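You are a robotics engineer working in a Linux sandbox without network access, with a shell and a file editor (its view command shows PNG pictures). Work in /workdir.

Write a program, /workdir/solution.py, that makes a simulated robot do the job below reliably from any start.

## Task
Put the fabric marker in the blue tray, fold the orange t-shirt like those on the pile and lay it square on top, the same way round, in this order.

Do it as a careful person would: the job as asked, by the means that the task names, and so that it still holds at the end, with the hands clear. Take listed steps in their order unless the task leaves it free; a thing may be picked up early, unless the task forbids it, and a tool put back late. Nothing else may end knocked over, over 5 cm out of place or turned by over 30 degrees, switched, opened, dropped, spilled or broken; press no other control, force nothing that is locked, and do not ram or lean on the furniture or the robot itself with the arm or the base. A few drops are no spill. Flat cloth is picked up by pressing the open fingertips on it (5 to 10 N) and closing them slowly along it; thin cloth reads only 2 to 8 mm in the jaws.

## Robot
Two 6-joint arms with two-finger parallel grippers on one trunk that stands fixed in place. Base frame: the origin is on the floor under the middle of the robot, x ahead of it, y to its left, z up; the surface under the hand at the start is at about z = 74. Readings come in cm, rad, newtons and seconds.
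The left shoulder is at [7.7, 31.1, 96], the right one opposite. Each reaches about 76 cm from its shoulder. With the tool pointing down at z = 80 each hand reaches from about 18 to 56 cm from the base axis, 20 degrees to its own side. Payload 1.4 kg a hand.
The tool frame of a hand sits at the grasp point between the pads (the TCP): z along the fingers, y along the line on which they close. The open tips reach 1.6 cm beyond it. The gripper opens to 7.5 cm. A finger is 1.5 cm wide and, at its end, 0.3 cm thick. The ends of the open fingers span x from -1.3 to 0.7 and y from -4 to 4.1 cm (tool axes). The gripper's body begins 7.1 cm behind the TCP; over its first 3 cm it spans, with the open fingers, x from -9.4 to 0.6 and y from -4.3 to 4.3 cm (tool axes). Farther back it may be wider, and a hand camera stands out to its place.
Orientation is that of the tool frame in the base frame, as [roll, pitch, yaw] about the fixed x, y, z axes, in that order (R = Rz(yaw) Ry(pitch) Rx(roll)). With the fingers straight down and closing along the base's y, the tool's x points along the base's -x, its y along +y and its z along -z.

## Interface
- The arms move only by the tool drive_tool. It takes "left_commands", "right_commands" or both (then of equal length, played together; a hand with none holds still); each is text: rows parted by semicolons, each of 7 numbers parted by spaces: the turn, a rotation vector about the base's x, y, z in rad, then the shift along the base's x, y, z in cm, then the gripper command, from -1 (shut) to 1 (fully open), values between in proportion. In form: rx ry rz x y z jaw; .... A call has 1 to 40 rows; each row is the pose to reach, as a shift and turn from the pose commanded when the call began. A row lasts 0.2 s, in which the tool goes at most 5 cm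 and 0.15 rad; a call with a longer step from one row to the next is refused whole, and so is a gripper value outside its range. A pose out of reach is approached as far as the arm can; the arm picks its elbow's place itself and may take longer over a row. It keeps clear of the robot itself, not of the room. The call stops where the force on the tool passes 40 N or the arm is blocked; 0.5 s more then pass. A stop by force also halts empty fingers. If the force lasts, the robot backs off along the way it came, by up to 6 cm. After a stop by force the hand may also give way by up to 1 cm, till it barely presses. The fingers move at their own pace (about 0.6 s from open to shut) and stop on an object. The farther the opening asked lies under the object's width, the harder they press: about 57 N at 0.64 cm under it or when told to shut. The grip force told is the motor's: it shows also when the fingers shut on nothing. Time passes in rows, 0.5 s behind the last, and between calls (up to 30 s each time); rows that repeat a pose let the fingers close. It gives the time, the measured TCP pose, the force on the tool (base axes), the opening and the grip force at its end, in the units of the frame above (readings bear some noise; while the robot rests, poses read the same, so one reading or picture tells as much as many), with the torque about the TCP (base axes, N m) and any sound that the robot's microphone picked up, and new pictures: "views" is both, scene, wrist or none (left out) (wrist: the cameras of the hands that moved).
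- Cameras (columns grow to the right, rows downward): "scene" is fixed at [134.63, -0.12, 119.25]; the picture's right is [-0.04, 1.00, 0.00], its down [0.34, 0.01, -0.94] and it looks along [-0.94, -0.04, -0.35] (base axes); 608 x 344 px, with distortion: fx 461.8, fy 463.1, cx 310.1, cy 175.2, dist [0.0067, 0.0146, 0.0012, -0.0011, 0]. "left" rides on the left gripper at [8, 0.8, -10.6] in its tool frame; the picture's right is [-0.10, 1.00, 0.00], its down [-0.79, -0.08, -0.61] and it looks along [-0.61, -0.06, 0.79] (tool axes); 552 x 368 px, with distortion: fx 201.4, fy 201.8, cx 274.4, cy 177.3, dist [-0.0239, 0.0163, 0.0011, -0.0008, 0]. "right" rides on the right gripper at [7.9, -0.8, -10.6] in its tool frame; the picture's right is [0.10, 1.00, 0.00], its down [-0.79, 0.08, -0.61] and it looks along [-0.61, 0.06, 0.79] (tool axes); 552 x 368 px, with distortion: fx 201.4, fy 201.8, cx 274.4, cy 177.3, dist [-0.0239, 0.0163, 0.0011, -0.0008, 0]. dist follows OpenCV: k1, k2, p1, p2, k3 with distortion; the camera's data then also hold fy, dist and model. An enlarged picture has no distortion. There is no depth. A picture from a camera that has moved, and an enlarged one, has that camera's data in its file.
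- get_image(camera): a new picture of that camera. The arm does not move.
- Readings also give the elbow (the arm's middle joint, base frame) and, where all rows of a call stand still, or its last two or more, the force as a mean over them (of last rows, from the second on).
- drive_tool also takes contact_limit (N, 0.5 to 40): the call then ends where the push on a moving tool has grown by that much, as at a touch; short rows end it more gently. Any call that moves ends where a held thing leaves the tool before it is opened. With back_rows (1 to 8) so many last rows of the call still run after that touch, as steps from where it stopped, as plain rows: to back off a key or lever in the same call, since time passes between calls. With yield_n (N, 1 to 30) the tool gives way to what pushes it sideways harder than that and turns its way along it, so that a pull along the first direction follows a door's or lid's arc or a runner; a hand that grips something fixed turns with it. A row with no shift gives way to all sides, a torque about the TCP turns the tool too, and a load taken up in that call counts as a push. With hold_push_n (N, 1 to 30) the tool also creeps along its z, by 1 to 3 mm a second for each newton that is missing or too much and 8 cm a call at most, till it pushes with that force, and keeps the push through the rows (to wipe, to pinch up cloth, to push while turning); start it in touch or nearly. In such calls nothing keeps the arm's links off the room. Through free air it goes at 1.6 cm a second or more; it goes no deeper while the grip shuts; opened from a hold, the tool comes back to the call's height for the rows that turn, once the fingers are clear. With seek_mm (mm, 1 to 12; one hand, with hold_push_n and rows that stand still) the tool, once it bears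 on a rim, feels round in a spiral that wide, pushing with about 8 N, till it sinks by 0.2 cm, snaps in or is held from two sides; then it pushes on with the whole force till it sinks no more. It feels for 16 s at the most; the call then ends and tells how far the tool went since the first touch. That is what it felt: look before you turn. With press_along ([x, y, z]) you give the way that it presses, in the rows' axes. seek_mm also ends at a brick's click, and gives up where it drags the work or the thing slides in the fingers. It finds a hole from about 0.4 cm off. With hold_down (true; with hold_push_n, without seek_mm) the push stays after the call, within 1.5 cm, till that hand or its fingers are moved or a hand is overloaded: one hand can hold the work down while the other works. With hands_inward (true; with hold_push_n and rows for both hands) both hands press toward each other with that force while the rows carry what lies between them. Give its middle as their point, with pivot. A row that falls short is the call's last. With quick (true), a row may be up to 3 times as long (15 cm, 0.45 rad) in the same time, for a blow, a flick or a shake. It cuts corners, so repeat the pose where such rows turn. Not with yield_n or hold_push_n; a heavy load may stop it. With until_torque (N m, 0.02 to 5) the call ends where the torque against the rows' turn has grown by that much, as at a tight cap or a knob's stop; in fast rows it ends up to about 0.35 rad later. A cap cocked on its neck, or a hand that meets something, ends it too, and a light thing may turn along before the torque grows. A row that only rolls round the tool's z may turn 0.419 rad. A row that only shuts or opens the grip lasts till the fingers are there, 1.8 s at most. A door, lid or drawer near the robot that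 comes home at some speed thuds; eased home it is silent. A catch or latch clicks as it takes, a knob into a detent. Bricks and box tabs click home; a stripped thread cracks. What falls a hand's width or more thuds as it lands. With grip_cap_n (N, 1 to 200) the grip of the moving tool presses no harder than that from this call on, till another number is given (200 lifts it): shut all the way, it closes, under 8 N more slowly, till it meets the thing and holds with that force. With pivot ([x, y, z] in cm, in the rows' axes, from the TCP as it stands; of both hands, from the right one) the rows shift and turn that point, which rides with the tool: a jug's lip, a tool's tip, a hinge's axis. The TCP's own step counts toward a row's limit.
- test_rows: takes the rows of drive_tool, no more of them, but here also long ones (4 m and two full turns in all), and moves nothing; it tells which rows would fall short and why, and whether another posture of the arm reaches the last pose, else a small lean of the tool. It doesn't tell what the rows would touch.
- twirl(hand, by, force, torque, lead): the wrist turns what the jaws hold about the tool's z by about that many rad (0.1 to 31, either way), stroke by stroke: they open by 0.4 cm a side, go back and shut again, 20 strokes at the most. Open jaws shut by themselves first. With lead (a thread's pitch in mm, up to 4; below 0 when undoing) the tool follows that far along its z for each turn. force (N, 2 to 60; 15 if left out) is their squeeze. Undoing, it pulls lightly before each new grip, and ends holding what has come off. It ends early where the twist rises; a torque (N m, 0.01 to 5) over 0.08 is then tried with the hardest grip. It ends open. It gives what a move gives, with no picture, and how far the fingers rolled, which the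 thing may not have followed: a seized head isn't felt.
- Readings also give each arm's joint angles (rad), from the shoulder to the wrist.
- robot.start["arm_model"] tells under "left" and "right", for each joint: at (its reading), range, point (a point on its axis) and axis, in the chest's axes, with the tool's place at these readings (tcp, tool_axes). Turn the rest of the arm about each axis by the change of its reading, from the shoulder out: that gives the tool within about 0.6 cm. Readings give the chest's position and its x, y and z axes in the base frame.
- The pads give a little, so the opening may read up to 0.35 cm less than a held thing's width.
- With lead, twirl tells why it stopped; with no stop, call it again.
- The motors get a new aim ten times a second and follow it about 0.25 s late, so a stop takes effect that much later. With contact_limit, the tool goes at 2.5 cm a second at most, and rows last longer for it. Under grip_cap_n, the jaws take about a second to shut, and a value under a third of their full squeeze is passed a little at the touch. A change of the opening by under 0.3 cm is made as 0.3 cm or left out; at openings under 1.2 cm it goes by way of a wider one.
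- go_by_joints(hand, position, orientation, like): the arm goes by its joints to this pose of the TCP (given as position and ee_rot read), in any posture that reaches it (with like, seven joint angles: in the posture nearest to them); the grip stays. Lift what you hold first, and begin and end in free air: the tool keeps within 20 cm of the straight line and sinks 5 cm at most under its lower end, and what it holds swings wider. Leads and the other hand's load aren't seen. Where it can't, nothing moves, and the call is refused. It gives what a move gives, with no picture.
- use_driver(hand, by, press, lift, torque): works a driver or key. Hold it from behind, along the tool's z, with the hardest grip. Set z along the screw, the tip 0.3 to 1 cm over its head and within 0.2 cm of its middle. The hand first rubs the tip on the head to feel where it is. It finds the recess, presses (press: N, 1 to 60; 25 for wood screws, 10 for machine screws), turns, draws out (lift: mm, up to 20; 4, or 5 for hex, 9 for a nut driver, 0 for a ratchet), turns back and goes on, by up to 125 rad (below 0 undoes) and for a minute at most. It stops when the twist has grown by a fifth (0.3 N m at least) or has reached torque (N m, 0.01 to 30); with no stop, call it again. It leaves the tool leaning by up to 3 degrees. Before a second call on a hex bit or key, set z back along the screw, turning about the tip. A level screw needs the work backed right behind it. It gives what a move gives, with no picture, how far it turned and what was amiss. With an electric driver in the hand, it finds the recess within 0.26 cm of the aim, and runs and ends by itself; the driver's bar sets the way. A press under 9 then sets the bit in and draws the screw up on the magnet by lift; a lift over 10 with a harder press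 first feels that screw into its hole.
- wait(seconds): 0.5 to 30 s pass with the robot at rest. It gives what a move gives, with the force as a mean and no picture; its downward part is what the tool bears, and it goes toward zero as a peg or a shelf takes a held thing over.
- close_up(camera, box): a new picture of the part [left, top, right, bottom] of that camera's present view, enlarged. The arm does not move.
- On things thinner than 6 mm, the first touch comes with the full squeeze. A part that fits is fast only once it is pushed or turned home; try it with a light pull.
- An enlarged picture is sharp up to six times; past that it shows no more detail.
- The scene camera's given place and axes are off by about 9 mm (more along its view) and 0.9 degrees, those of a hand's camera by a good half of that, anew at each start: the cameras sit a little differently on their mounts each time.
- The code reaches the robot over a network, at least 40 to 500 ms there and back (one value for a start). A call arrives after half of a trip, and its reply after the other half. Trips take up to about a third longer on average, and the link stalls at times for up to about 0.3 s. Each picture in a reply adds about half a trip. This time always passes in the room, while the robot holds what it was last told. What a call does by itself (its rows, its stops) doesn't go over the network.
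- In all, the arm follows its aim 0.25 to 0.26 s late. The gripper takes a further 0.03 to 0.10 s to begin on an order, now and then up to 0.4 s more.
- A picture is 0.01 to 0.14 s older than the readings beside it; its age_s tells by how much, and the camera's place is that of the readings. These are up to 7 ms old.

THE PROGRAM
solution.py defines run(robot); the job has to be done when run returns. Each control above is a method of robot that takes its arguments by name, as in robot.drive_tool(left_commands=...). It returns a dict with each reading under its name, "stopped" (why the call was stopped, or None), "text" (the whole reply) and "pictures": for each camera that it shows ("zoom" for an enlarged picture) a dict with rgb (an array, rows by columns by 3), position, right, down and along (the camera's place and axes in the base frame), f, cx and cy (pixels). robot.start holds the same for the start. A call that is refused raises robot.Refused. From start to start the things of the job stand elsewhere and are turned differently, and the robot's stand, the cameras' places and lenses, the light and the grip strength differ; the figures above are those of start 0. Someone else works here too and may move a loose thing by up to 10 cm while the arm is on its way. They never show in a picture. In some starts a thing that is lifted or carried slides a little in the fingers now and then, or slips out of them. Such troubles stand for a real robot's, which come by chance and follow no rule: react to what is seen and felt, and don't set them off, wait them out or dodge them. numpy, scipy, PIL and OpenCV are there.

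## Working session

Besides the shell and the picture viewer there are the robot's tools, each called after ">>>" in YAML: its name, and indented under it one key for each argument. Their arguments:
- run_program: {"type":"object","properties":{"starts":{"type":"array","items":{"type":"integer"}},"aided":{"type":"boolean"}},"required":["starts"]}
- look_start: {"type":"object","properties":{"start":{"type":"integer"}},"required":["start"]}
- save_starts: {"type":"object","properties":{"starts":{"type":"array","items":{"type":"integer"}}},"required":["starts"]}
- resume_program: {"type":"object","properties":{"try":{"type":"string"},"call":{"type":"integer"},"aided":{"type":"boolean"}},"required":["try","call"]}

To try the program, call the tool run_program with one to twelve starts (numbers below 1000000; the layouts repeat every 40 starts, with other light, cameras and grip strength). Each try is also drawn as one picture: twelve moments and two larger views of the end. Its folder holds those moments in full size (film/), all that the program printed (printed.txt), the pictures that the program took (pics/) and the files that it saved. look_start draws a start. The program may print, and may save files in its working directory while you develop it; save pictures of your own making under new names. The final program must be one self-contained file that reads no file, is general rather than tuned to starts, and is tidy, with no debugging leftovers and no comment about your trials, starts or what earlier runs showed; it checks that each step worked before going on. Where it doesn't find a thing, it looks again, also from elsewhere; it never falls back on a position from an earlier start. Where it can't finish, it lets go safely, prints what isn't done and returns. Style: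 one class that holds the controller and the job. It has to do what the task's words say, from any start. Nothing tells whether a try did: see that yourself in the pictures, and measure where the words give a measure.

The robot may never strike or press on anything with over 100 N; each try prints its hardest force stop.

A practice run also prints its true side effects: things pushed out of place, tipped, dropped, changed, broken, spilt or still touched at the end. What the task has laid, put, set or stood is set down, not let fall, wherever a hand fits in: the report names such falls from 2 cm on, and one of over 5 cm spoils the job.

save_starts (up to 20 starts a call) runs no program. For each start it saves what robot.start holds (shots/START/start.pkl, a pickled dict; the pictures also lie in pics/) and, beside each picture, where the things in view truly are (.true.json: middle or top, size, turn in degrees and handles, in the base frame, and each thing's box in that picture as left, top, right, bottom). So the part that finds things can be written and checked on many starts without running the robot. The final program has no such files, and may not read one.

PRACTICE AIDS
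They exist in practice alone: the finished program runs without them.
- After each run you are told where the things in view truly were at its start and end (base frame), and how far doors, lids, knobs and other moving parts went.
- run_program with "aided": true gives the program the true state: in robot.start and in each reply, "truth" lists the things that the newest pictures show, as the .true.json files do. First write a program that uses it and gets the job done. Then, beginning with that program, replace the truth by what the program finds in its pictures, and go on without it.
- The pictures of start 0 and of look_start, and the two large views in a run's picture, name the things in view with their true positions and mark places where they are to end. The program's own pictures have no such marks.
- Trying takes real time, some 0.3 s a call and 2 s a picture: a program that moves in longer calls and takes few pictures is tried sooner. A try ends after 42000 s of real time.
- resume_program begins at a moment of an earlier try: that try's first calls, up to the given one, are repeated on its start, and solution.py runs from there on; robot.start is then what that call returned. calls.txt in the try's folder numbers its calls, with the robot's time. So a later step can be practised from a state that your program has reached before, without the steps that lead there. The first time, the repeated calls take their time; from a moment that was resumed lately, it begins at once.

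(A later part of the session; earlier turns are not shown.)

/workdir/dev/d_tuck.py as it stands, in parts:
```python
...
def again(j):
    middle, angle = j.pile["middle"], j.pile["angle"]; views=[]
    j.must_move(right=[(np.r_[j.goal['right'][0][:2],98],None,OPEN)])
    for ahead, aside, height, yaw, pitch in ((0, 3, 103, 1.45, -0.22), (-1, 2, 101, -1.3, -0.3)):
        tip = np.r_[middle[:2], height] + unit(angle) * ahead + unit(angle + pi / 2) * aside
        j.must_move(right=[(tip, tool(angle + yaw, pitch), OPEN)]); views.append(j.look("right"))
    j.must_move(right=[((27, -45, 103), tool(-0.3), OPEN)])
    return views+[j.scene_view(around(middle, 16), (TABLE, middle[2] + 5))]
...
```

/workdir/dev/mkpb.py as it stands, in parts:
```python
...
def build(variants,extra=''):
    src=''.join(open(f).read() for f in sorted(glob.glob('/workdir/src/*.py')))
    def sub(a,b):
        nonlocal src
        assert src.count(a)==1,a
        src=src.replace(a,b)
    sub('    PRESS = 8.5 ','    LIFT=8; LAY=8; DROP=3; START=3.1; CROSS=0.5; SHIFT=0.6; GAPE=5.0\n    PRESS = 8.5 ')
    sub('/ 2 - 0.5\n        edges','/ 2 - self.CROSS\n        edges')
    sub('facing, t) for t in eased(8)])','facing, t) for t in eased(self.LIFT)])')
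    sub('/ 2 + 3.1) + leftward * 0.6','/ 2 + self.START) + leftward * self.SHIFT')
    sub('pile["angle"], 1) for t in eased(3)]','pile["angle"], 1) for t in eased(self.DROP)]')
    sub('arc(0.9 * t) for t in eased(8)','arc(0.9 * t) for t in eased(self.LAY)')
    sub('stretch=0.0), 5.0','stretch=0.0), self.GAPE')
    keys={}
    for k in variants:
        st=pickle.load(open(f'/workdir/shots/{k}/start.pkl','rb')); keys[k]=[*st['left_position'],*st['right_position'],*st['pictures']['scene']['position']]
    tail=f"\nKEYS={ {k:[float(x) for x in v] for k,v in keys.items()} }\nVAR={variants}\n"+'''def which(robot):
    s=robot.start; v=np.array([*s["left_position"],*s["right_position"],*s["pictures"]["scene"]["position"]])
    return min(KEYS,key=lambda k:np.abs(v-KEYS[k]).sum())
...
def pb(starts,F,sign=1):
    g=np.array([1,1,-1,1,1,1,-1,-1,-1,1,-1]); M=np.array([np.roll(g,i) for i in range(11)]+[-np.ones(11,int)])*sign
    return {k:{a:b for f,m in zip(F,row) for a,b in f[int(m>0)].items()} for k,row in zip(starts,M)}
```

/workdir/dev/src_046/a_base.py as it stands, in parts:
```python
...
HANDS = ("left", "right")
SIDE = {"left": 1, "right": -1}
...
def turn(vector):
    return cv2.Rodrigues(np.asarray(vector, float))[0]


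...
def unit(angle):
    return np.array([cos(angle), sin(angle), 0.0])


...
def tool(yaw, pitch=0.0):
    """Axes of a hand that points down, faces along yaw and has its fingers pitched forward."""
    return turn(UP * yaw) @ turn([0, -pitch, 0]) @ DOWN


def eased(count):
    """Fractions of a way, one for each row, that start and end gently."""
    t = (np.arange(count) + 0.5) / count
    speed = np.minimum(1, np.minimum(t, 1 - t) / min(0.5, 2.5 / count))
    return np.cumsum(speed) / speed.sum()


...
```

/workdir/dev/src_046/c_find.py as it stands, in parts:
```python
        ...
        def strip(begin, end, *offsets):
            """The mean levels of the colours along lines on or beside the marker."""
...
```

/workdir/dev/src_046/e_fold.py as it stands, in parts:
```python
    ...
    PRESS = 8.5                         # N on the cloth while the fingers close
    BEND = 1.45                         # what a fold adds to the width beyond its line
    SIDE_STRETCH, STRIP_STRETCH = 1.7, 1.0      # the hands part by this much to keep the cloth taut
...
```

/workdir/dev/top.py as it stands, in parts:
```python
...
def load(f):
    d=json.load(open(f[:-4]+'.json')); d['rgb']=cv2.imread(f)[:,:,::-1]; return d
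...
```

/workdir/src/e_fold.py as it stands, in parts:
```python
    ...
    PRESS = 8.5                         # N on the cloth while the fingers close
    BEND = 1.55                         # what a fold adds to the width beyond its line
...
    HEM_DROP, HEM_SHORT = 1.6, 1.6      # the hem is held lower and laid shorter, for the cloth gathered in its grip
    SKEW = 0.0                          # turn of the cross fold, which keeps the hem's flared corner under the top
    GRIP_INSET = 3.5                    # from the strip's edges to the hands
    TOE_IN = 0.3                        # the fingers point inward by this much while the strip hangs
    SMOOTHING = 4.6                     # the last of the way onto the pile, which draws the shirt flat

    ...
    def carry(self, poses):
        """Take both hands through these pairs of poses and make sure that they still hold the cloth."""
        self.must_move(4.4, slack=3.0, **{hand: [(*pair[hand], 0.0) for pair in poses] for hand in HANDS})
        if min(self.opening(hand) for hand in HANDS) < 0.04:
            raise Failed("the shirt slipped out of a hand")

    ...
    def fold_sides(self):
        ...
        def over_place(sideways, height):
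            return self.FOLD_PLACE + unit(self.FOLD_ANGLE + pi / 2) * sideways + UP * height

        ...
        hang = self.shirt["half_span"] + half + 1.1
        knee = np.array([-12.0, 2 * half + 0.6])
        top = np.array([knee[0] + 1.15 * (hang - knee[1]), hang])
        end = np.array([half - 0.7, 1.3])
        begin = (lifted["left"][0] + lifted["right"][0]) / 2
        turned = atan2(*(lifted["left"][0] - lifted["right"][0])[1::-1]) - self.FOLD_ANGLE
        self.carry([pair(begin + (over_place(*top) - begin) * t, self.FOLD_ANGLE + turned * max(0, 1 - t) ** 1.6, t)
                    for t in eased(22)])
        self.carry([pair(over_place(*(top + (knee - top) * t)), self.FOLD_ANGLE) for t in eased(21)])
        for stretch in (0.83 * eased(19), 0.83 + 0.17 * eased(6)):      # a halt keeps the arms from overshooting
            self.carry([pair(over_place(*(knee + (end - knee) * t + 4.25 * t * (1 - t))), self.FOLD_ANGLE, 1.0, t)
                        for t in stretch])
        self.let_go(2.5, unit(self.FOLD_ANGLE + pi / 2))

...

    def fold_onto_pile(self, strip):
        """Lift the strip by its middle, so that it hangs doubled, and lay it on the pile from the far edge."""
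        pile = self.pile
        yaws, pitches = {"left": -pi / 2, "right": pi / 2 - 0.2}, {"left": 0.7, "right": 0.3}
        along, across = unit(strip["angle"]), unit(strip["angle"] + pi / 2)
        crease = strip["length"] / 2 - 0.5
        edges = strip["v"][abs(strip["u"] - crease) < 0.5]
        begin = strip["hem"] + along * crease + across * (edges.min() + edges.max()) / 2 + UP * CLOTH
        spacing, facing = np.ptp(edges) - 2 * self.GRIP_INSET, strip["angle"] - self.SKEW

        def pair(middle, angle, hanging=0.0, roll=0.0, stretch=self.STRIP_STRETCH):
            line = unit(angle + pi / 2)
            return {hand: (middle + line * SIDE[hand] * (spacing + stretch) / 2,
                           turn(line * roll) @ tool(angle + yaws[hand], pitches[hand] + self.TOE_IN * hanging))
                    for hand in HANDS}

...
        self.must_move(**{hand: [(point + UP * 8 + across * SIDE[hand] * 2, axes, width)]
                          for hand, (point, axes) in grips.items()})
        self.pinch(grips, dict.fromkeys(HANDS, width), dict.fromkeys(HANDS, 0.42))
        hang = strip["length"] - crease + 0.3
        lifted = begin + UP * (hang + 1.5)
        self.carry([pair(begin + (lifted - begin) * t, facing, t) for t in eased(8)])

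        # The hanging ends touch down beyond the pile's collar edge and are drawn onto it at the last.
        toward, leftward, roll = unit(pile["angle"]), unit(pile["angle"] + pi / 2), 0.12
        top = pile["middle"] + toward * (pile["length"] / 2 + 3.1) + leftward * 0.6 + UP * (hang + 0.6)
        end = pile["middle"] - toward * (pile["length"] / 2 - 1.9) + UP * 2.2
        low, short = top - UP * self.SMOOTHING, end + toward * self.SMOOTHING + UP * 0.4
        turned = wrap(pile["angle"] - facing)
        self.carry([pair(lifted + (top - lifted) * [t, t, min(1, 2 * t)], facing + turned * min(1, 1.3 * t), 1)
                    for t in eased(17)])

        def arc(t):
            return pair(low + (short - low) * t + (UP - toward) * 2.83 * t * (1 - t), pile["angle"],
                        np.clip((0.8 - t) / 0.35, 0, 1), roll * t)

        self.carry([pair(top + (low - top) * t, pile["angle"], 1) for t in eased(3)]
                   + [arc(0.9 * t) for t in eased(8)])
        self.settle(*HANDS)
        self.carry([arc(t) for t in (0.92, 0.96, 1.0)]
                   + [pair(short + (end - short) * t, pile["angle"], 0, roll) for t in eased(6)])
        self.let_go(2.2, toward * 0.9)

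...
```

View /workdir/pics/a.png

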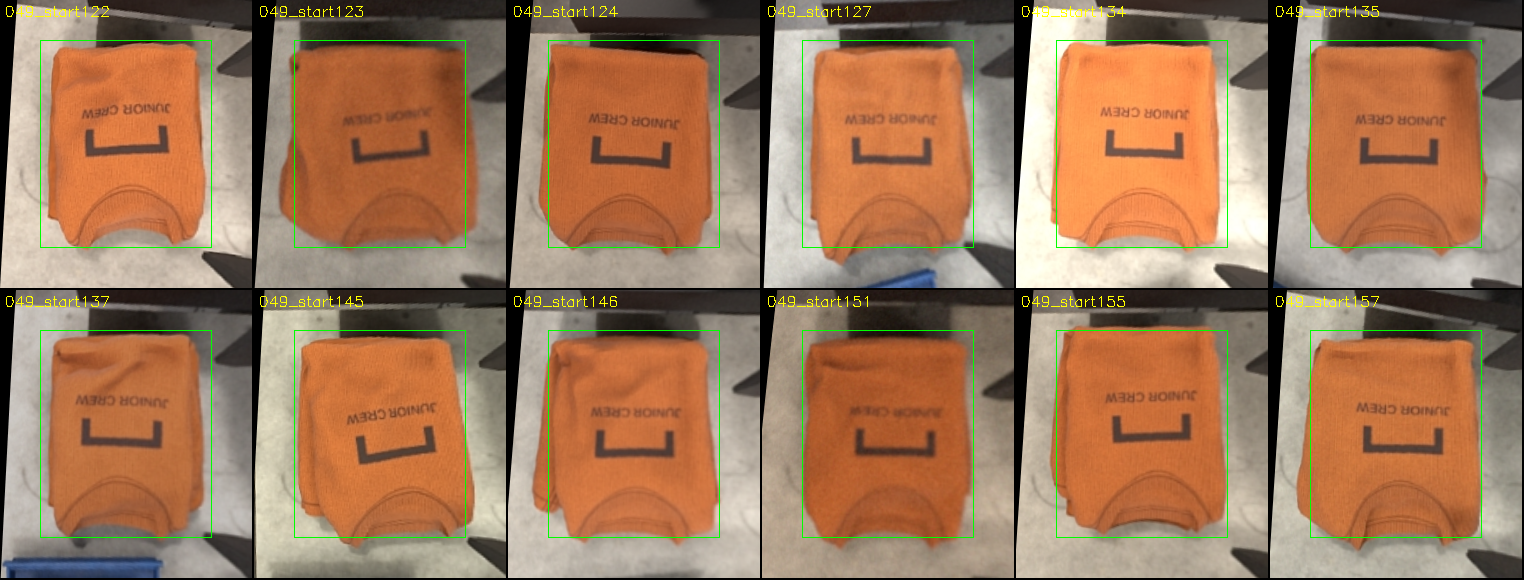

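```bash
cd /workdir; for s in 137 122 146 151 124 155 134 157; do echo $s; grep -E "fold_onto|pinch|press|let_go" runs/049_start$s/out.txt | tail -7 | cut -c1-190 | sed -E 's/real=[0-9]+ //; s/fold_onto_pile/f/'; done; python3 - <<'EOF'
import pickle
st=pickle.load(open('/workdir/shots/137/start.pkl','rb'))
print([j['range'] for j in st['arm_model']['right']['joints']] if 'joints' in st['arm_model']['right'] else st['arm_model']['right'])
EOF
```

```text
137
press:1160 t=186.6 | l [39.8 6.1 74.4] d[-0.7 -0.2 -0.1] a2 w0.51 Fz15 | r [47.3 -1.8 74.6] d[ 0.8 -0.9 0.1] a3 w0.59 Fz9
pinch:1173 t=188.2 | l [40.3 6. 75.4] d[-0.2 -0.2 -0.1] a1 w0.47 Fz0 | r [47.3 -1.8 75.5] d[ 0.8 -1. 0. ] a3 w0.59 Fz-3
f:1310 t=191.8 | l [40.4 6.3 99.1] d[ 0. -0.1 -0.1] a1 w0.47 Fz-1 | r [46.3 -1. 98.7] d[-0.4 0. -0.5] a13 w0.59 Fz-0
f:1318 t=196.7 | l [ 43.1 -31.6 102.5] d[-0. 0.1 -0.6] a19 w0.47 Fz0 | r [ 43.2 -41.2 103.1] d[-0.4 0.2 -0. ] a19 w0.59 Fz-2
f:1325 t=200.9 | l [ 27.3 -32.4 83.9] d[ 0.4 0.5 -0.3] a6 w0.47 Fz0 | r [ 27.5 -42.3 84. ] d[ 0.3 0.3 -0.2] a1 w0.59 Fz0
f:1328 t=203.4 | l [ 20.8 -33.8 82.8] d[ 0.1 -0.6 0.9] a3 w0.43 Fz0 | r [ 21.7 -43.2 82.1] d[ 0.5 -0.3 0.2] a5 w0.59 Fz0
let_go:1192 t=205.3 | l [ 21.8 -33.4 91.8] d[-0.3 -0.4 0.9] a8 w2.26 Fz-0 | r [ 22.4 -42.9 91.1] d[-0.1 -0. 0.2] a4 w2.18 Fz-2
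122
press:1160 t=204.9 | l [40.2 6.5 74.6] d[-0.5 0. 0. ] a2 w0.55 Fz14 | r [47.4 -1.1 74.5] d[ 0.3 -0.6 -0. ] a2 w0.55 Fz8
pinch:1173 t=206.9 | l [40.5 6.3 75.4] d[-0.2 -0.2 -0.1] a1 w0.53 Fz1 | r [47.7 -1.2 75.5] d[ 0.6 -0.7 -0. ] a2 w0.55 Fz-3
f:1310 t=210.6 | l [40.7 6.6 98.9] d[ 0.2 -0. -0.1] a0 w0.52 Fz-2 | r [47.1 -0.6 98.6] d[-0.1 0.1 -0.4] a14 w0.53 Fz-1
f:1318 t=216.1 | l [ 44. -30.1 102. ] d[ 0.1 0.1 -0.7] a17 w0.49 Fz-0 | r [ 44.8 -39.8 102.6] d[-0.3 0.3 -0.1] a18 w0.51 Fz-2
f:1325 t=220.4 | l [ 27.9 -32.8 84.4] d[ 0.6 -0.1 0.3] a6 w0.49 Fz-1 | r [ 28.7 -42.5 84.1] d[0.1 0.1 0.1] a2 w0.51 Fz0
f:1328 t=223.2 | l [ 21.7 -33.7 81.8] d[ 0.4 -0.2 -0. ] a3 w0.49 Fz1 | r [ 22.9 -43.4 81.8] d[ 0.5 -0. 0. ] a10 w0.51 Fz1
let_go:1192 t=225.7 | l [ 22.1 -33.3 90.7] d[-0.5 0.1 -0.1] a7 w2.18 Fz0 | r [ 23.8 -43.2 90.8] d[-0. -0. -0.] a9 w2.21 Fz-1
146
press:1160 t=168.4 | l [40.2 6.4 74.6] d[-0.1 0.2 0.1] a1 w0.84 Fz14 | r [47.1 -1.5 74.5] d[-0.3 0. -0. ] a1 w0.81 Fz12
pinch:1173 t=170.0 | l [40.1 6.3 75.3] d[-0.2 0.1 -0.2] a1 w0.81 Fz-2 | r [47.3 -1.4 75.3] d[-0.1 0.2 -0.2] a0 w0.54 Fz-0
f:1310 t=173.6 | l [40.1 6.5 98.9] d[-0. 0.1 -0.1] a1 w0.48 Fz-1 | r [46.9 -1.8 98.1] d[-0.6 -0.1 -0.9] a13 w0.51 Fz1
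f:1318 t=178.5 | l [ 44.4 -31.2 102.1] d[-0.1 -0.1 -0.6] a20 w0.45 Fz-1 | r [ 44.5 -41.7 102.3] d[-0.3 0.4 -0.4] a18 w0.51 Fz0
f:1325 t=182.9 | l [ 28.5 -32.3 84.6] d[ 0.4 -0.2 0.6] a5 w0.45 Fz0 | r [ 28.6 -43. 83.9] d[ 0.2 0.1 -0.1] a1 w0.51 Fz-1
f:1328 t=185.3 | l [ 23. -32.8 82.1] d[ 1. -0.5 0.3] a3 w0.45 Fz2 | r [ 23. -43.3 82. ] d[ 0.7 -0. 0.2] a7 w0.51 Fz1
let_go:1192 t=187.5 | l [ 23. -32.1 90.2] d[-0.3 0.1 -0.6] a4 w2.16 Fz-1 | r [ 23.8 -43.1 90.9] d[0.2 0.1 0.1] a6 w2.22 Fz-1
151
press:1160 t=209.7 | l [39.9 6.6 74.3] d[-0.3 0.2 -0.2] a0 w0.61 Fz12 | r [47.5 -1.5 74.6] d[-0.1 0.1 0.1] a1 w0.64 Fz12
pinch:1173 t=211.5 | l [40.1 6.5 75.3] d[-0.1 0. -0.2] a0 w0.59 Fz1 | r [47.5 -1.3 75.2] d[-0. 0.2 -0.3] a1 w0.62 Fz-0
f:1310 t=215.0 | l [40. 6.8 98.5] d[-0. 0.2 -0.4] a0 w0.58 Fz-1 | r [47.4 -1.6 97.9] d[-0.3 0.2 -1. ] a18 w0.61 Fz-0
f:1318 t=220.2 | l [ 44.7 -31. 102.3] d[-0.3 0. -0.3] a20 w0.46 Fz-2 | r [ 44.9 -41.8 102.3] d[-0.3 0.6 -0.4] a20 w0.51 Fz0
f:1325 t=224.7 | l [ 28.6 -32.1 84.6] d[ 0.3 -0.2 0.6] a4 w0.46 Fz0 | r [ 28.6 -43. 84. ] d[ 0.1 0.2 -0.1] a0 w0.50 Fz0
f:1328 t=227.4 | l [ 23.2 -32.6 82. ] d[ 1. -0.5 0.2] a3 w0.46 Fz1 | r [ 23.1 -43.5 82. ] d[ 0.8 -0.1 0.2] a2 w0.50 Fz2
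let_go:1192 t=229.8 | l [ 23.2 -31.6 88.9] d[-0.3 0.5 -1.9] a2 w2.18 Fz-1 | r [ 24. -43.4 90.8] d[0.2 0.1 0. ] a1 w2.19 Fz-1
124
press:1160 t=169.8 | l [39.4 6.7 74.5] d[-0.4 -0.1 -0. ] a0 w0.86 Fz11 | r [46.6 -1.3 74.5] d[-0.1 0.3 -0. ] a0 w0.71 Fz9
pinch:1173 t=172.0 | l [39.4 6.7 75.6] d[-0.4 -0.1 0.1] a0 w0.51 Fz-2 | r [46.7 -1.1 75.5] d[-0. 0.5 -0. ] a0 w0.69 Fz-0
f:1310 t=175.4 | l [39.6 6.8 98.9] d[-0.1 -0.2 0. ] a0 w0.50 Fz-1 | r [46.6 -1.6 98.1] d[-0.3 0.2 -0.8] a13 w0.68 Fz-1
f:1318 t=180.6 | l [ 42.1 -30.4 101.7] d[-0.2 -0.1 -0.9] a16 w0.48 Fz-1 | r [ 42. -41.4 102.5] d[-0.5 0.4 -0.2] a18 w0.68 Fz-2
f:1325 t=184.7 | l [ 26. -31.4 85.3] d[ 0.4 -0.3 1.3] a4 w0.47 Fz0 | r [ 25.8 -42.3 83.9] d[ 0.1 0.1 -0.2] a1 w0.67 Fz-0
f:1328 t=187.4 | l [ 20.7 -32. 82.2] d[ 1.3 -0.8 0.4] a4 w0.47 Fz3 | r [ 19.8 -42.6 82. ] d[0.3 0. 0.2] a6 w0.68 Fz1
let_go:1192 t=189.7 | l [ 20.4 -31. 90.2] d[-0.3 0.2 -0.6] a1 w2.17 Fz-0 | r [ 20.8 -42.6 91.1] d[ 0. -0. 0.3] a5 w2.18 Fz-0
155
press:1160 t=168.5 | l [40. 7. 74.4] d[-0.1 0.1 -0.1] a1 w0.80 Fz11 | r [46.6 -0.6 74.5] d[ 0. -0.1 -0. ] a1 w0.80 Fz9
pinch:1173 t=170.2 | l [40.1 6.8 75.4] d[ 0. -0. -0.1] a1 w0.49 Fz0 | r [46.6 -0.5 75.8] d[0.1 0. 0.3] a1 w0.76 Fz-2
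f:1310 t=173.4 | l [40. 7. 98.7] d[ 0.1 -0. -0. ] a0 w0.49 Fz-1 | r [46.6 -0.3 98.3] d[-0.1 0.4 -0.4] a13 w0.74 Fz-0
f:1318 t=178.4 | l [ 44.3 -30.3 102.3] d[-0. -0.2 -0.2] a21 w0.49 Fz-0 | r [ 44.2 -39.7 102.7] d[-0.2 0.7 0.1] a15 w0.74 Fz-1
f:1325 t=183.1 | l [ 26.9 -30.7 83.6] d[ 0.3 -0. -0.4] a3 w0.49 Fz1 | r [ 26.5 -40.6 84. ] d[-0. 0.3 -0. ] a1 w0.72 Fz0
f:1328 t=185.6 | l [ 20.9 -31. 82.3] d[ 0.6 -0.3 0.5] a2 w0.49 Fz1 | r [ 20.6 -41. 81.9] d[0.3 0. 0.1] a1 w0.72 Fz1
let_go:1192 t=187.8 | l [ 21.4 -30.5 89.8] d[-0.2 0.2 -1. ] a1 w2.19 Fz-1 | r [ 21.9 -41.1 90.9] d[ 0.3 -0.1 0.1] a1 w2.22 Fz-0
134
press:1160 t=183.0 | l [39.7 7.3 74.5] d[ 0.1 0.2 -0. ] a1 w0.55 Fz12 | r [46.2 -0.5 74.6] d[-0.1 0. 0. ] a0 w0.84 Fz11
pinch:1173 t=184.6 | l [39.6 7.2 75.5] d[ 0. 0.1 -0. ] a1 w0.54 Fz-0 | r [46.4 -0.4 75.5] d[ 0.1 0.1 -0. ] a0 w0.54 Fz-0
f:1310 t=187.9 | l [39.5 7.3 98.8] d[ 0.1 -0. -0.1] a0 w0.53 Fz-0 | r [46.1 -0.5 97.8] d[-0.4 0.1 -1.1] a12 w0.54 Fz-0
f:1318 t=192.9 | l [ 45. -30. 102.4] d[-0.1 0. -0.2] a19 w0.51 Fz-1 | r [ 45.6 -40.3 102.4] d[-0.2 0.3 -0.2] a18 w0.53 Fz-1
f:1325 t=197.3 | l [ 28.7 -31.7 84. ] d[ 0.4 0. -0. ] a5 w0.51 Fz-0 | r [ 29.3 -42.2 83.8] d[ 0.2 0.1 -0.3] a1 w0.51 Fz-0
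f:1328 t=199.8 | l [ 22.9 -32.6 82.3] d[ 0.8 -0.5 0.5] a2 w0.51 Fz0 | r [ 23. -42.8 82.1] d[0.2 0. 0.3] a9 w0.51 Fz1
let_go:1192 t=201.9 | l [ 23.4 -32. 91.1] d[-0.1 0. 0.3] a5 w2.21 Fz1 | r [ 24.1 -42.7 91. ] d[-0.1 -0. 0.2] a7 w2.21 Fz-0
157
press:1160 t=177.2 | l [39.7 6.7 74.4] d[-0.1 0.2 -0.1] a0 w0.86 Fz11 | r [46.5 -1.6 74.4] d[-0.5 -0.2 -0.1] a1 w0.76 Fz11
pinch:1173 t=178.9 | l [39.8 6.4 75.4] d[ 0.1 -0.1 -0.1] a1 w0.79 Fz-0 | r [47. -1.2 75.7] d[0. 0.2 0.2] a0 w0.68 Fz-1
f:1310 t=182.5 | l [39.7 6.5 98.8] d[ 0.2 -0.2 -0.2] a0 w0.79 Fz-1 | r [46.8 -1.5 98.6] d[-0.4 0.1 -0.3] a14 w0.68 Fz0
f:1318 t=187.8 | l [ 43. -27.6 103. ] d[-0. 0.1 0.2] a10 w0.50 Fz-0 | r [ 45. -38.2 102.9] d[-0. 0.5 0.2] a20 w0.65 Fz-0
f:1325 t=192.2 | l [ 27.1 -31.2 84.5] d[ 0.4 -0. 0.4] a2 w0.50 Fz0 | r [ 28.8 -41.8 83.9] d[ 0. 0.4 -0.2] a3 w0.40 Fz1
f:1328 t=194.8 | l [ 21.7 -32.7 82.1] d[ 1.1 -0.3 0.3] a3 w0.50 Fz1 | r [ 23.2 -43.4 82. ] d[0.6 0. 0.2] a12 w0.40 Fz2
let_go:1192 t=196.8 | l [ 21.9 -32.1 90.1] d[-0.1 0. -0.7] a2 w2.20 Fz-1 | r [ 24.3 -43.2 91. ] d[ 0.2 -0.1 0.2] a10 w2.20 Fz-1
{'at': [0.34662, 0.3276, 0.0, 1.54689, 1.2535, 1.55893, 0.34453], 'range': [[-2.58309, 3.01942], [-1.53589, 2.05949], [0.0, 0.0], [0.03491, 3.05433], [-1.53589, 1.53589], [0.03491, 3.10669], [-2.05949, 2.05949]], 'point': [[6.0, -30.0, -4.09], [7.88, -29.32, 0.0], [7.88, -29.32, 0.0], [15.87, -26.43, 25.0], [39.55, -17.88, 23.4], [43.36, -16.51, 16.05], [39.67, -17.79, 12.47]], 'axis': [[0.0, 0.0, 1.0], [-0.3397, 0.9405, 0.0], [0.0, 0.0, 0.0], [-0.3397, 0.9405, 0.0], [-0.3397, 0.9405, 0.0], [-0.9404, -0.3397, -0.0136], [0.0088, 0.0159, -0.9998]], 'slides': [False, False, False, False, False, False, False], 'tcp': [35.39, -17.59, -0.67], 'tool_axes': [[-1.0, -0.0021, -0.0088], [-0.0022, 0.9999, 0.0158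], [0.0088, 0.0159, -0.9998]]}
```

```bash
cd /workdir; cat > dev/gap.py <<'EOF'
import glob,re,sys,numpy as np
R=[]
for d in sorted(sum((glob.glob(f'/workdir/runs/{a}*/out.txt') for a in sys.argv[1:]),[])):
    L=[l for l in open(d) if l.startswith('pinch') and '| r' in l and '| l' in l]
    if len(L)<4: continue
    v=[np.array(x.split(),float) for x in re.findall(r'\[([-\d. ]+)\]',L[-1])[:4]]
    gl,gr=v[0]-v[1],v[2]-v[3]; s=np.linalg.norm((gl-gr)[:2]); n=(gl-gr)/s
    R.append((s,d.split('/')[-2],v[1]@n,-v[3]@n,np.linalg.norm((v[0]-v[2])[:2])))
for r in sorted(R): print('%.1f %s outward l %+.1f r %+.1f actual %.1f'%r)
EOF
python3 dev/gap.py 039 046 049; ls runs/049_start137/film
```

```text
9.2 049_start137 outward l -0.0 r +1.3 actual 10.5
9.3 039_start201 outward l +0.3 r +0.6 actual 10.2
9.3 049_start127 outward l -0.1 r +0.8 actual 10.0
9.5 049_start122 outward l -0.0 r +0.9 actual 10.4
9.5 049_start145 outward l +0.1 r +0.2 actual 9.9
9.6 046_start218 outward l -0.0 r +0.2 actual 9.8
9.7 049_start155 outward l +0.0 r +0.1 actual 9.8
9.8 039_start206 outward l -0.1 r +0.4 actual 10.2
9.8 046_start214 outward l +0.1 r +0.1 actual 10.1
10.1 046_start220 outward l +0.6 r -0.1 actual 10.6
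10.1 049_start134 outward l +0.1 r -0.0 actual 10.2
10.2 046_start213 outward l +0.0 r -0.0 actual 10.2
10.3 046_start217 outward l +0.1 r -0.0 actual 10.3
10.3 046_start212 outward l +0.0 r -0.1 actual 10.3
10.3 039_start210 outward l +0.3 r -0.1 actual 10.6
10.4 046_start216 outward l +0.1 r -0.1 actual 10.3
10.5 039_start204 outward l -0.3 r -0.1 actual 10.0
10.5 039_start202 outward l -0.1 r -0.2 actual 10.1
10.5 049_start146 outward l +0.2 r -0.2 actual 10.5
10.6 046_start219 outward l +0.0 r -0.1 actual 10.5
10.6 046_start221 outward l +0.1 r -0.1 actual 10.6
10.7 046_start215 outward l +0.1 r -0.1 actual 10.7
10.8 049_start157 outward l -0.1 r -0.1 actual 10.5
10.8 049_start151 outward l +0.1 r -0.1 actual 10.8
10.9 049_start124 outward l +0.2 r -0.4 actual 10.7
10.9 039_start200 outward l +0.1 r -0.3 actual 10.7
11.0 046_start222 outward l +0.0 r -0.2 actual 10.8
11.0 039_start208 outward l -0.1 r -0.1 actual 10.8
11.3 049_start135 outward l +0.3 r -0.1 actual 11.5
11.4 039_start205 outward l -0.1 r -0.1 actual 11.2
11.5 039_start207 outward l +0.3 r -0.1 actual 11.7
11.7 039_start203 outward l +0.3 r -0.0 actual 12.0
11.7 046_start243 outward l +0.2 r -0.1 actual 11.8
11.8 049_start123 outward l +0.4 r -0.0 actual 12.2
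12.0 039_start211 outward l +0.4 r -0.1 actual 12.2
12.0 039_start209 outward l +0.0 r -0.3 actual 11.7
00_0s.png
01_14s.png
02_46s.png
03_61s.png
04_80s.png
05_97s.png
06_124s.png
07_146s.png
08_175s.png
09_187s.png
10_225s.png
11_225s.png
```

```bash
cd /workdir; for s in 049_start123 046_start243 049_start135 049_start124; do echo $s; grep -E "fold_sides|grip_fold|let_go" runs/$s/out.txt | head -10 | cut -c1-170 | sed -E 's/real=[0-9]+ //'; grep edges runs/$s/out.txt; done; cat dev/d_sway.py | head -50
```

```text
049_start123
grip_fold_line:1206 t=99.6 | l [61.5 10.1 83.9] d[ 0. -0.1 0.4] a6 w3.24 Fz1 | r [26.5 -3.5 83. ] d[-0.2 -0.1 -0.1] a0 w3.80 Fz2
grip_fold_line:1219 t=106.0 | l [60.8 10.3 74.9] d[-0.6 0.2 -1.5] a1 w3.24 Fz-2 | r [23.1 7.5 77. ] d[ 0.1 0.1 -0. ] a0 w3.80 Fz0
grip_fold_line:1225 t=124.7 | l [61.6 10.1 79.6] d[ 0.2 -0. 0.6] a6 w0.32 Fz-1 | r [23.5 5. 78.9] d[ 0.3 0.1 -0.3] a0 w0.37 Fz-1
fold_sides:1252 t=131.0 | l [ 51.9 23.1 107.7] d[-0.7 -0.6 -0.5] a19 w0.32 Fz-2 | r [ 22.7 -1.6 106.7] d[0.9 0.7 0.1] a31 w0.35 Fz-1
fold_sides:1254 t=136.8 | l [65. 6.8 88.7] d[-0.9 -1. -1.5] a30 w0.32 Fz-0 | r [ 35.9 -17.5 88.3] d[ 0.8 0.6 -0.3] a3 w0.35 Fz-0
fold_sides:1256 t=142.6 | l [54.5 20.2 79.2] d[0. 0. 0.] a0 w0.32 Fz-0 | r [25.7 -7.3 78.1] d[0. 0. 0.] a0 w0.35 Fz0 STOP stopped in row 23 (left hand): the arm
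fold_sides:1256 t=146.1 | l [52.6 21.7 75. ] d[-1.1 -0.7 -0.3] a3 w0.32 Fz-0 | r [25.3 -4.3 75.3] d[0.9 1.1 0. ] a3 w0.35 Fz1
let_go:1192 t=147.9 | l [52.7 23.3 84.1] d[ 0. -0.2 -0.2] a1 w2.53 Fz-1 | r [23.6 -4.3 84.3] d[ 0.1 0.1 -0. ] a0 w2.53 Fz-1
let_go:1192 t=192.0 | l [ 24.6 -26.3 89.7] d[-0.1 -0.1 -1.1] a1 w2.16 Fz0 | r [ 25. -38.5 91. ] d[ 0.3 -0. 0.2] a1 w2.23 Fz-1
  > edges [(2, -8.3, 9.2), (10, -8.7, 8.6), (21, -9.4, 9.3), (30, -9.4, 9.7), (38, -9.3, 10.1)]
046_start243
grip_fold_line:1205 t=119.4 | l [59.8 10.3 80.4] d[0. 0. 0.] a0 w3.20 Fz0 | r [26.2 -3.6 83.1] d[0. 0. 0.] a0 w3.80 Fz0 STOP stopped in row 23 (left hand): the a
grip_fold_line:1205 t=123.5 | l [60.5 10. 82.5] d[-0.5 0.2 -0.9] a3 w3.20 Fz0 | r [26.6 -3.3 83.1] d[0.3 0.2 0.1] a0 w3.80 Fz1
grip_fold_line:1218 t=129.9 | l [60.7 9.9 76.4] d[-0.3 0.1 -0. ] a2 w3.20 Fz1 | r [22.5 7.5 77.1] d[-0.1 0.2 0.1] a0 w3.80 Fz1
grip_fold_line:1224 t=144.4 | l [61.2 9.7 79.7] d[ 0.3 -0.1 0.6] a3 w0.33 Fz0 | r [22.9 4.4 78.8] d[ 0.1 -0.4 -0.4] a1 w0.36 Fz-2
fold_sides:1251 t=151.0 | l [ 52. 23. 106.6] d[-0.6 -0.6 -1.7] a17 w0.33 Fz-3 | r [ 22.7 -1.8 106.4] d[ 0.9 0.5 -0.3] a31 w0.36 Fz1
fold_sides:1253 t=157.5 | l [65.5 7.1 91.4] d[-0.4 -0.7 1.1] a33 w0.33 Fz-1 | r [ 36. -17.7 88.6] d[ 0.9 0.4 -0.1] a2 w0.36 Fz0
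fold_sides:1255 t=163.8 | l [54.3 20.3 78.8] d[0. 0. 0.] a0 w0.33 Fz-1 | r [25.2 -6.8 78.1] d[0. 0. 0.] a0 w0.36 Fz0 STOP stopped in row 23 (left hand): the arm
fold_sides:1255 t=168.3 | l [52.4 22. 74.9] d[-1.1 -0.4 -0.4] a2 w0.33 Fz0 | r [24.7 -3.7 75.3] d[ 0.8 1. -0. ] a3 w0.36 Fz0
let_go:1191 t=170.6 | l [52.5 23.4 84.3] d[-0. -0.1 -0. ] a0 w2.54 Fz-1 | r [23. -3.4 84.1] d[ 0.1 0.1 -0.2] a0 w2.44 Fz-2
let_go:1191 t=221.5 | l [ 23.7 -25.7 88.7] d[-0.3 0.5 -2.1] a2 w2.18 Fz1 | r [ 24.3 -38.5 90.9] d[ 0.5 -0.3 0.1] a1 w2.15 Fz-1
  > edges [(2, -8.5, 9.1), (10, -8.8, 8.7), (21, -9.6, 9.4), (30, -9.3, 9.5), (38, -9.0, 9.5)]
049_start135
grip_fold_line:1206 t=107.7 | l [60.8 9.7 83.1] d[ 0. -0.2 -0.4] a2 w3.19 Fz1 | r [25.7 -3.7 82.9] d[-0.1 -0.1 -0.2] a0 w3.80 Fz0
grip_fold_line:1219 t=114.9 | l [60.5 9.8 76.2] d[-0.3 -0.1 -0.2] a1 w3.19 Fz0 | r [22.2 7.2 77.1] d[0.1 0.1 0.1] a0 w3.80 Fz0
grip_fold_line:1225 t=142.9 | l [60.8 10. 78.5] d[ 0.1 0.1 -0.5] a2 w0.32 Fz0 | r [22. 4.2 78.7] d[-0.2 -0.4 -0.5] a0 w0.46 Fz-1
fold_sides:1252 t=149.2 | l [ 52.2 23.6 108. ] d[-0.3 -0.3 -0.3] a18 w0.29 Fz1 | r [ 22.2 -1.9 106.5] d[ 0.7 0.3 -0.2] a33 w0.46 Fz0
fold_sides:1254 t=155.6 | l [65.4 7.4 89.7] d[-0.6 -0.4 -0.3] a31 w0.29 Fz-0 | r [ 35.8 -17.9 88.4] d[ 0.7 0.3 -0. ] a4 w0.46 Fz0
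fold_sides:1256 t=161.3 | l [54.3 20.4 77.4] d[-1.2 -0. -1. ] a2 w0.29 Fz-0 | r [25.2 -6.8 78. ] d[-0.2 -0.1 -0.2] a0 w0.46 Fz0
fold_sides:1256 t=163.3 | l [53. 21.9 74.8] d[-0.8 -0.5 -0.5] a2 w0.29 Fz0 | r [24.3 -4.4 75.3] d[0.5 0.5 0. ] a1 w0.46 Fz2
let_go:1192 t=165.3 | l [52.8 23.6 84.3] d[-0. 0. -0.] a0 w2.49 Fz-0 | r [22.9 -3.6 84.1] d[ 0.1 0.2 -0.2] a0 w2.44 Fz-1
let_go:1192 t=211.5 | l [ 23.2 -26.6 89.7] d[-0.2 -0. -1.1] a1 w2.23 Fz-2 | r [ 24.8 -38.4 90.8] d[ 0.1 -0. 0. ] a1 w2.17 Fz-1
  > edges [(2, -8.2, 9.1), (10, -8.8, 9.1), (21, -9.4, 9.0), (30, -9.2, 9.2), (38, -8.7, 9.3)]
049_start124
grip_fold_line:1206 t=101.5 | l [59.9 9.7 83.5] d[-0.1 0.1 0.1] a0 w3.22 Fz-0 | r [24.8 -3.9 83. ] d[-0.2 -0.1 0. ] a0 w3.82 Fz0
grip_fold_line:1219 t=105.6 | l [59.8 9.5 76.4] d[-0.2 -0.1 -0. ] a0 w3.22 Fz1 | r [20.9 7.2 77. ] d[-0.4 0.2 -0. ] a0 w3.82 Fz1
grip_fold_line:1225 t=119.3 | l [59.7 9.8 78.4] d[-0.3 0.2 -0.6] a1 w0.32 Fz-1 | r [21.8 4.3 78.8] d[ 0.4 -0.2 -0.4] a0 w0.28 Fz-1
fold_sides:1252 t=125.5 | l [ 52.2 23.5 107.5] d[-0.4 -0.4 -0.6] a14 w0.32 Fz-1 | r [ 22.2 -2. 106.4] d[ 0.7 0.2 -0.1] a31 w0.28 Fz1
fold_sides:1254 t=131.4 | l [65.4 7.5 89.2] d[-0.6 -0.4 -0.7] a26 w0.31 Fz1 | r [ 35.7 -17.8 88.1] d[ 0.7 0.5 -0.2] a1 w0.27 Fz0
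fold_sides:1256 t=137.0 | l [54.6 19.9 77.7] d[-0.9 -0.5 -0.7] a3 w0.31 Fz-0 | r [25.6 -6.6 77.6] d[ 0.3 0.1 -0.5] a1 w0.27 Fz-0
fold_sides:1256 t=138.8 | l [53.1 21.9 74.9] d[-0.7 -0.5 -0.4] a2 w0.31 Fz0 | r [24.4 -4.4 75.5] d[0.6 0.5 0.2] a2 w0.27 Fz1
let_go:1192 t=140.8 | l [52.8 23.5 84.3] d[ 0. -0. -0.] a1 w2.51 Fz-1 | r [23. -3.7 83.9] d[ 0.1 0.1 -0.4] a0 w2.47 Fz-1
let_go:1192 t=189.7 | l [ 20.4 -31. 90.2] d[-0.3 0.2 -0.6] a1 w2.17 Fz-0 | r [ 20.8 -42.6 91.1] d[ 0. -0. 0.3] a5 w2.18 Fz-0
  > edges [(2, -8.4, 8.9), (10, -8.5, 8.0), (21, -9.1, 8.8), (30, -8.7, 8.8), (38, -8.0, 8.6)]

np.set_printoptions(precision=1,suppress=True,linewidth=220,sign=' ',floatmode='fixed')
def run(robot):
    global STILL_ROWS
    j=ShirtFolder(robot); out=open('out.txt','w',buffering=1)
    def log(tag):
        print(tag.ljust(8),'t=%.1f'%j.last['t'],*[x for h in HANDS for x in('d',j.reading(h)[0]-j.commanded[h][0],'g',j.true_pose(h)[0]-j.goal[h][0],'w%.1f'%j.opening(h))],str(j.last['stopped'] or '')[:60],file=out)
    j.rest('left','right')
    P,A,half,spacing=j.FOLD_PLACE+UP*6,j.FOLD_ANGLE,7.5,39.
    def pose(middle,laid=0.0):
        along=unit(A)
        return {h:(middle+along*SIDE[h]*(spacing+1.7)/2,turn(-along*.3*laid)@tool(A+{'left':0,'right':-.45}[h],.03+.31*SIDE[h]),0.) for h in HANDS}
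    def go(tag,ps): j.move(4.4,0.,**{h:[p[h] for p in ps] for h in HANDS}); log(tag)
    op=lambda s,h:P+unit(A+pi/2)*s+UP*h
    knee=np.array([-12.,2*half+.6-5]); end=np.array([half-.7,1.3]); arc=lambda t:pose(op(*(knee+(end-knee)*t+4.25*t*(1-t))),t)
    go('first',[pose(op(0,14))])
    for n,part,still in [(20,.83,4),(13,.83,4),(22,.83,4),(18,.8,4),(20,.83,3),(13,1,0),(20,.83,4),(13,1,0),(20,.83,4)]:
        STILL_ROWS=4; go('knee',[arc(0)]); STILL_ROWS=still
        go('arc%d'%n,[arc(part*t) for t in eased(n)])
        go(' last',[arc(part+(1-part)*t) for t in eased(6)] if part<1 else [arc(1)])
```

```bash
cd /workdir; python3 - <<'EOF'
f='/workdir/src/e_fold.py'
s=open(f).read()
def sub(a,b):
    global s
    assert s.count(a)==1,a
    s=s.replace(a,b)
sub('BEND = 1.55 ','BEND = 1.45 ')
sub('''    SIDE_STRETCH, STRIP_STRETCH = 1.7, 0.5      # the hands part by this much to keep the cloth taut
''','''    SIDE_STRETCH, STRIP_STRETCH, LAID_STRETCH = 1.7, 0.5, 1.0       # the hands part to keep the cloth taut
''')
sub('HEM_SHORT = 1.6, 1.6','HEM_SHORT = 1.6, 2.0')
sub('SKEW = 0.0  ','SKEW = 0.025')
sub('''    GRIP_INSET = 3.5                    # from the strip's edges to the hands
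''','''    GRIP_INSET = 3.5                    # from the strip's edges to the hands
    LEAST_SPACING = 10.5                # between the hands, so that their bodies stay apart
''')
sub('''        self.carry([pair(over_place(*(top + (knee - top) * t)), self.FOLD_ANGLE) for t in eased(21)])
        for stretch in (0.83 * eased(19), 0.83 + 0.17 * eased(6)):      # a halt keeps the arms from overshooting
''','''        stretches = 0.83 * eased(19), 0.83 + 0.17 * eased(6)      # a halt keeps the arms from overshooting
        for stretch in stretches:
            self.carry([pair(over_place(*(top + (knee - top) * t)), self.FOLD_ANGLE) for t in stretch])
        for stretch in stretches:
''')
sub('"right": 0.3}\n        along','"right": 0.42}\n        along')
sub('''        spacing, facing = np.ptp(edges) - 2 * self.GRIP_INSET, strip["angle"] - self.SKEW

        def pair(middle, angle, hanging=0.0, roll=0.0, stretch=self.STRIP_STRETCH):
            line = unit(angle + pi / 2)
            return {hand: (middle + line * SIDE[hand] * (spacing + stretch) / 2,
                           turn(line * roll) @ tool(angle + yaws[hand], pitches[hand] + self.TOE_IN * hanging))
                    for hand in HANDS}

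        grips, width = pair(begin, facing, stretch=0.0), 5.0
''','''        spacing, facing = max(np.ptp(edges) - 2 * self.GRIP_INSET, self.LEAST_SPACING), strip["angle"] - self.SKEW

        def pair(middle, angle, hanging=0.0, laid=0.0):
            """Both hands' poses, with the strip that far hanging and that far laid down again."""
            line = unit(angle + pi / 2)
            stretch = self.STRIP_STRETCH * hanging + self.LAID_STRETCH * laid ** 2
            return {hand: (middle + line * SIDE[hand] * (spacing + stretch) / 2,
                           turn(line * 0.12 * laid) @ tool(angle + yaws[hand], pitches[hand] + self.TOE_IN * hanging))
                    for hand in HANDS}

        grips, width = pair(begin, facing), 5.0
''')
sub('''toward, leftward, roll = unit(pile["angle"]), unit(pile["angle"] + pi / 2), 0.12''','''toward, leftward = unit(pile["angle"]), unit(pile["angle"] + pi / 2)''')
sub('0, 1), roll * t)','0, 1), t)')
sub('pile["angle"], 0, roll)','pile["angle"], 0, 1)')
open(f,'w').write(s)
f='/workdir/dev/mkpb.py'
s=open(f).read()
sub("sub('stretch=0.0), 5.0','stretch=0.0), self.GAPE')","sub('facing), 5.0','facing), self.GAPE'); sub('\"right\": 0.42}','\"right\": self.RPITCH}')")
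sub("GAPE=5.0","GAPE=5.0; RPITCH=0.42")
open(f,'w').write(s)
EOF
cd dev; python3 - <<'EOF'
from mkpb import *
starts=[123,243,203,135,137,122,146,151,127,145,157,134]
F=[({'LAID_STRETCH':0.7},{'LAID_STRETCH':1.4}),({'RPITCH':0.3,'LEAST_SPACING':11.2},{'RPITCH':0.42,'LEAST_SPACING':10.5})]
V=pb(starts,F); build(V)
for k,v in V.items(): print(k,v)
EOF
```

```text
123 {'LAID_STRETCH': 1.4, 'RPITCH': 0.42, 'LEAST_SPACING': 10.5}
243 {'LAID_STRETCH': 0.7, 'RPITCH': 0.42, 'LEAST_SPACING': 10.5}
203 {'LAID_STRETCH': 1.4, 'RPITCH': 0.3, 'LEAST_SPACING': 11.2}
135 {'LAID_STRETCH': 0.7, 'RPITCH': 0.42, 'LEAST_SPACING': 10.5}
137 {'LAID_STRETCH': 0.7, 'RPITCH': 0.3, 'LEAST_SPACING': 11.2}
122 {'LAID_STRETCH': 0.7, 'RPITCH': 0.3, 'LEAST_SPACING': 11.2}
146 {'LAID_STRETCH': 1.4, 'RPITCH': 0.3, 'LEAST_SPACING': 11.2}
151 {'LAID_STRETCH': 1.4, 'RPITCH': 0.42, 'LEAST_SPACING': 10.5}
127 {'LAID_STRETCH': 1.4, 'RPITCH': 0.42, 'LEAST_SPACING': 10.5}
145 {'LAID_STRETCH': 0.7, 'RPITCH': 0.42, 'LEAST_SPACING': 10.5}
157 {'LAID_STRETCH': 1.4, 'RPITCH': 0.3, 'LEAST_SPACING': 11.2}
134 {'LAID_STRETCH': 0.7, 'RPITCH': 0.3, 'LEAST_SPACING': 11.2}
```

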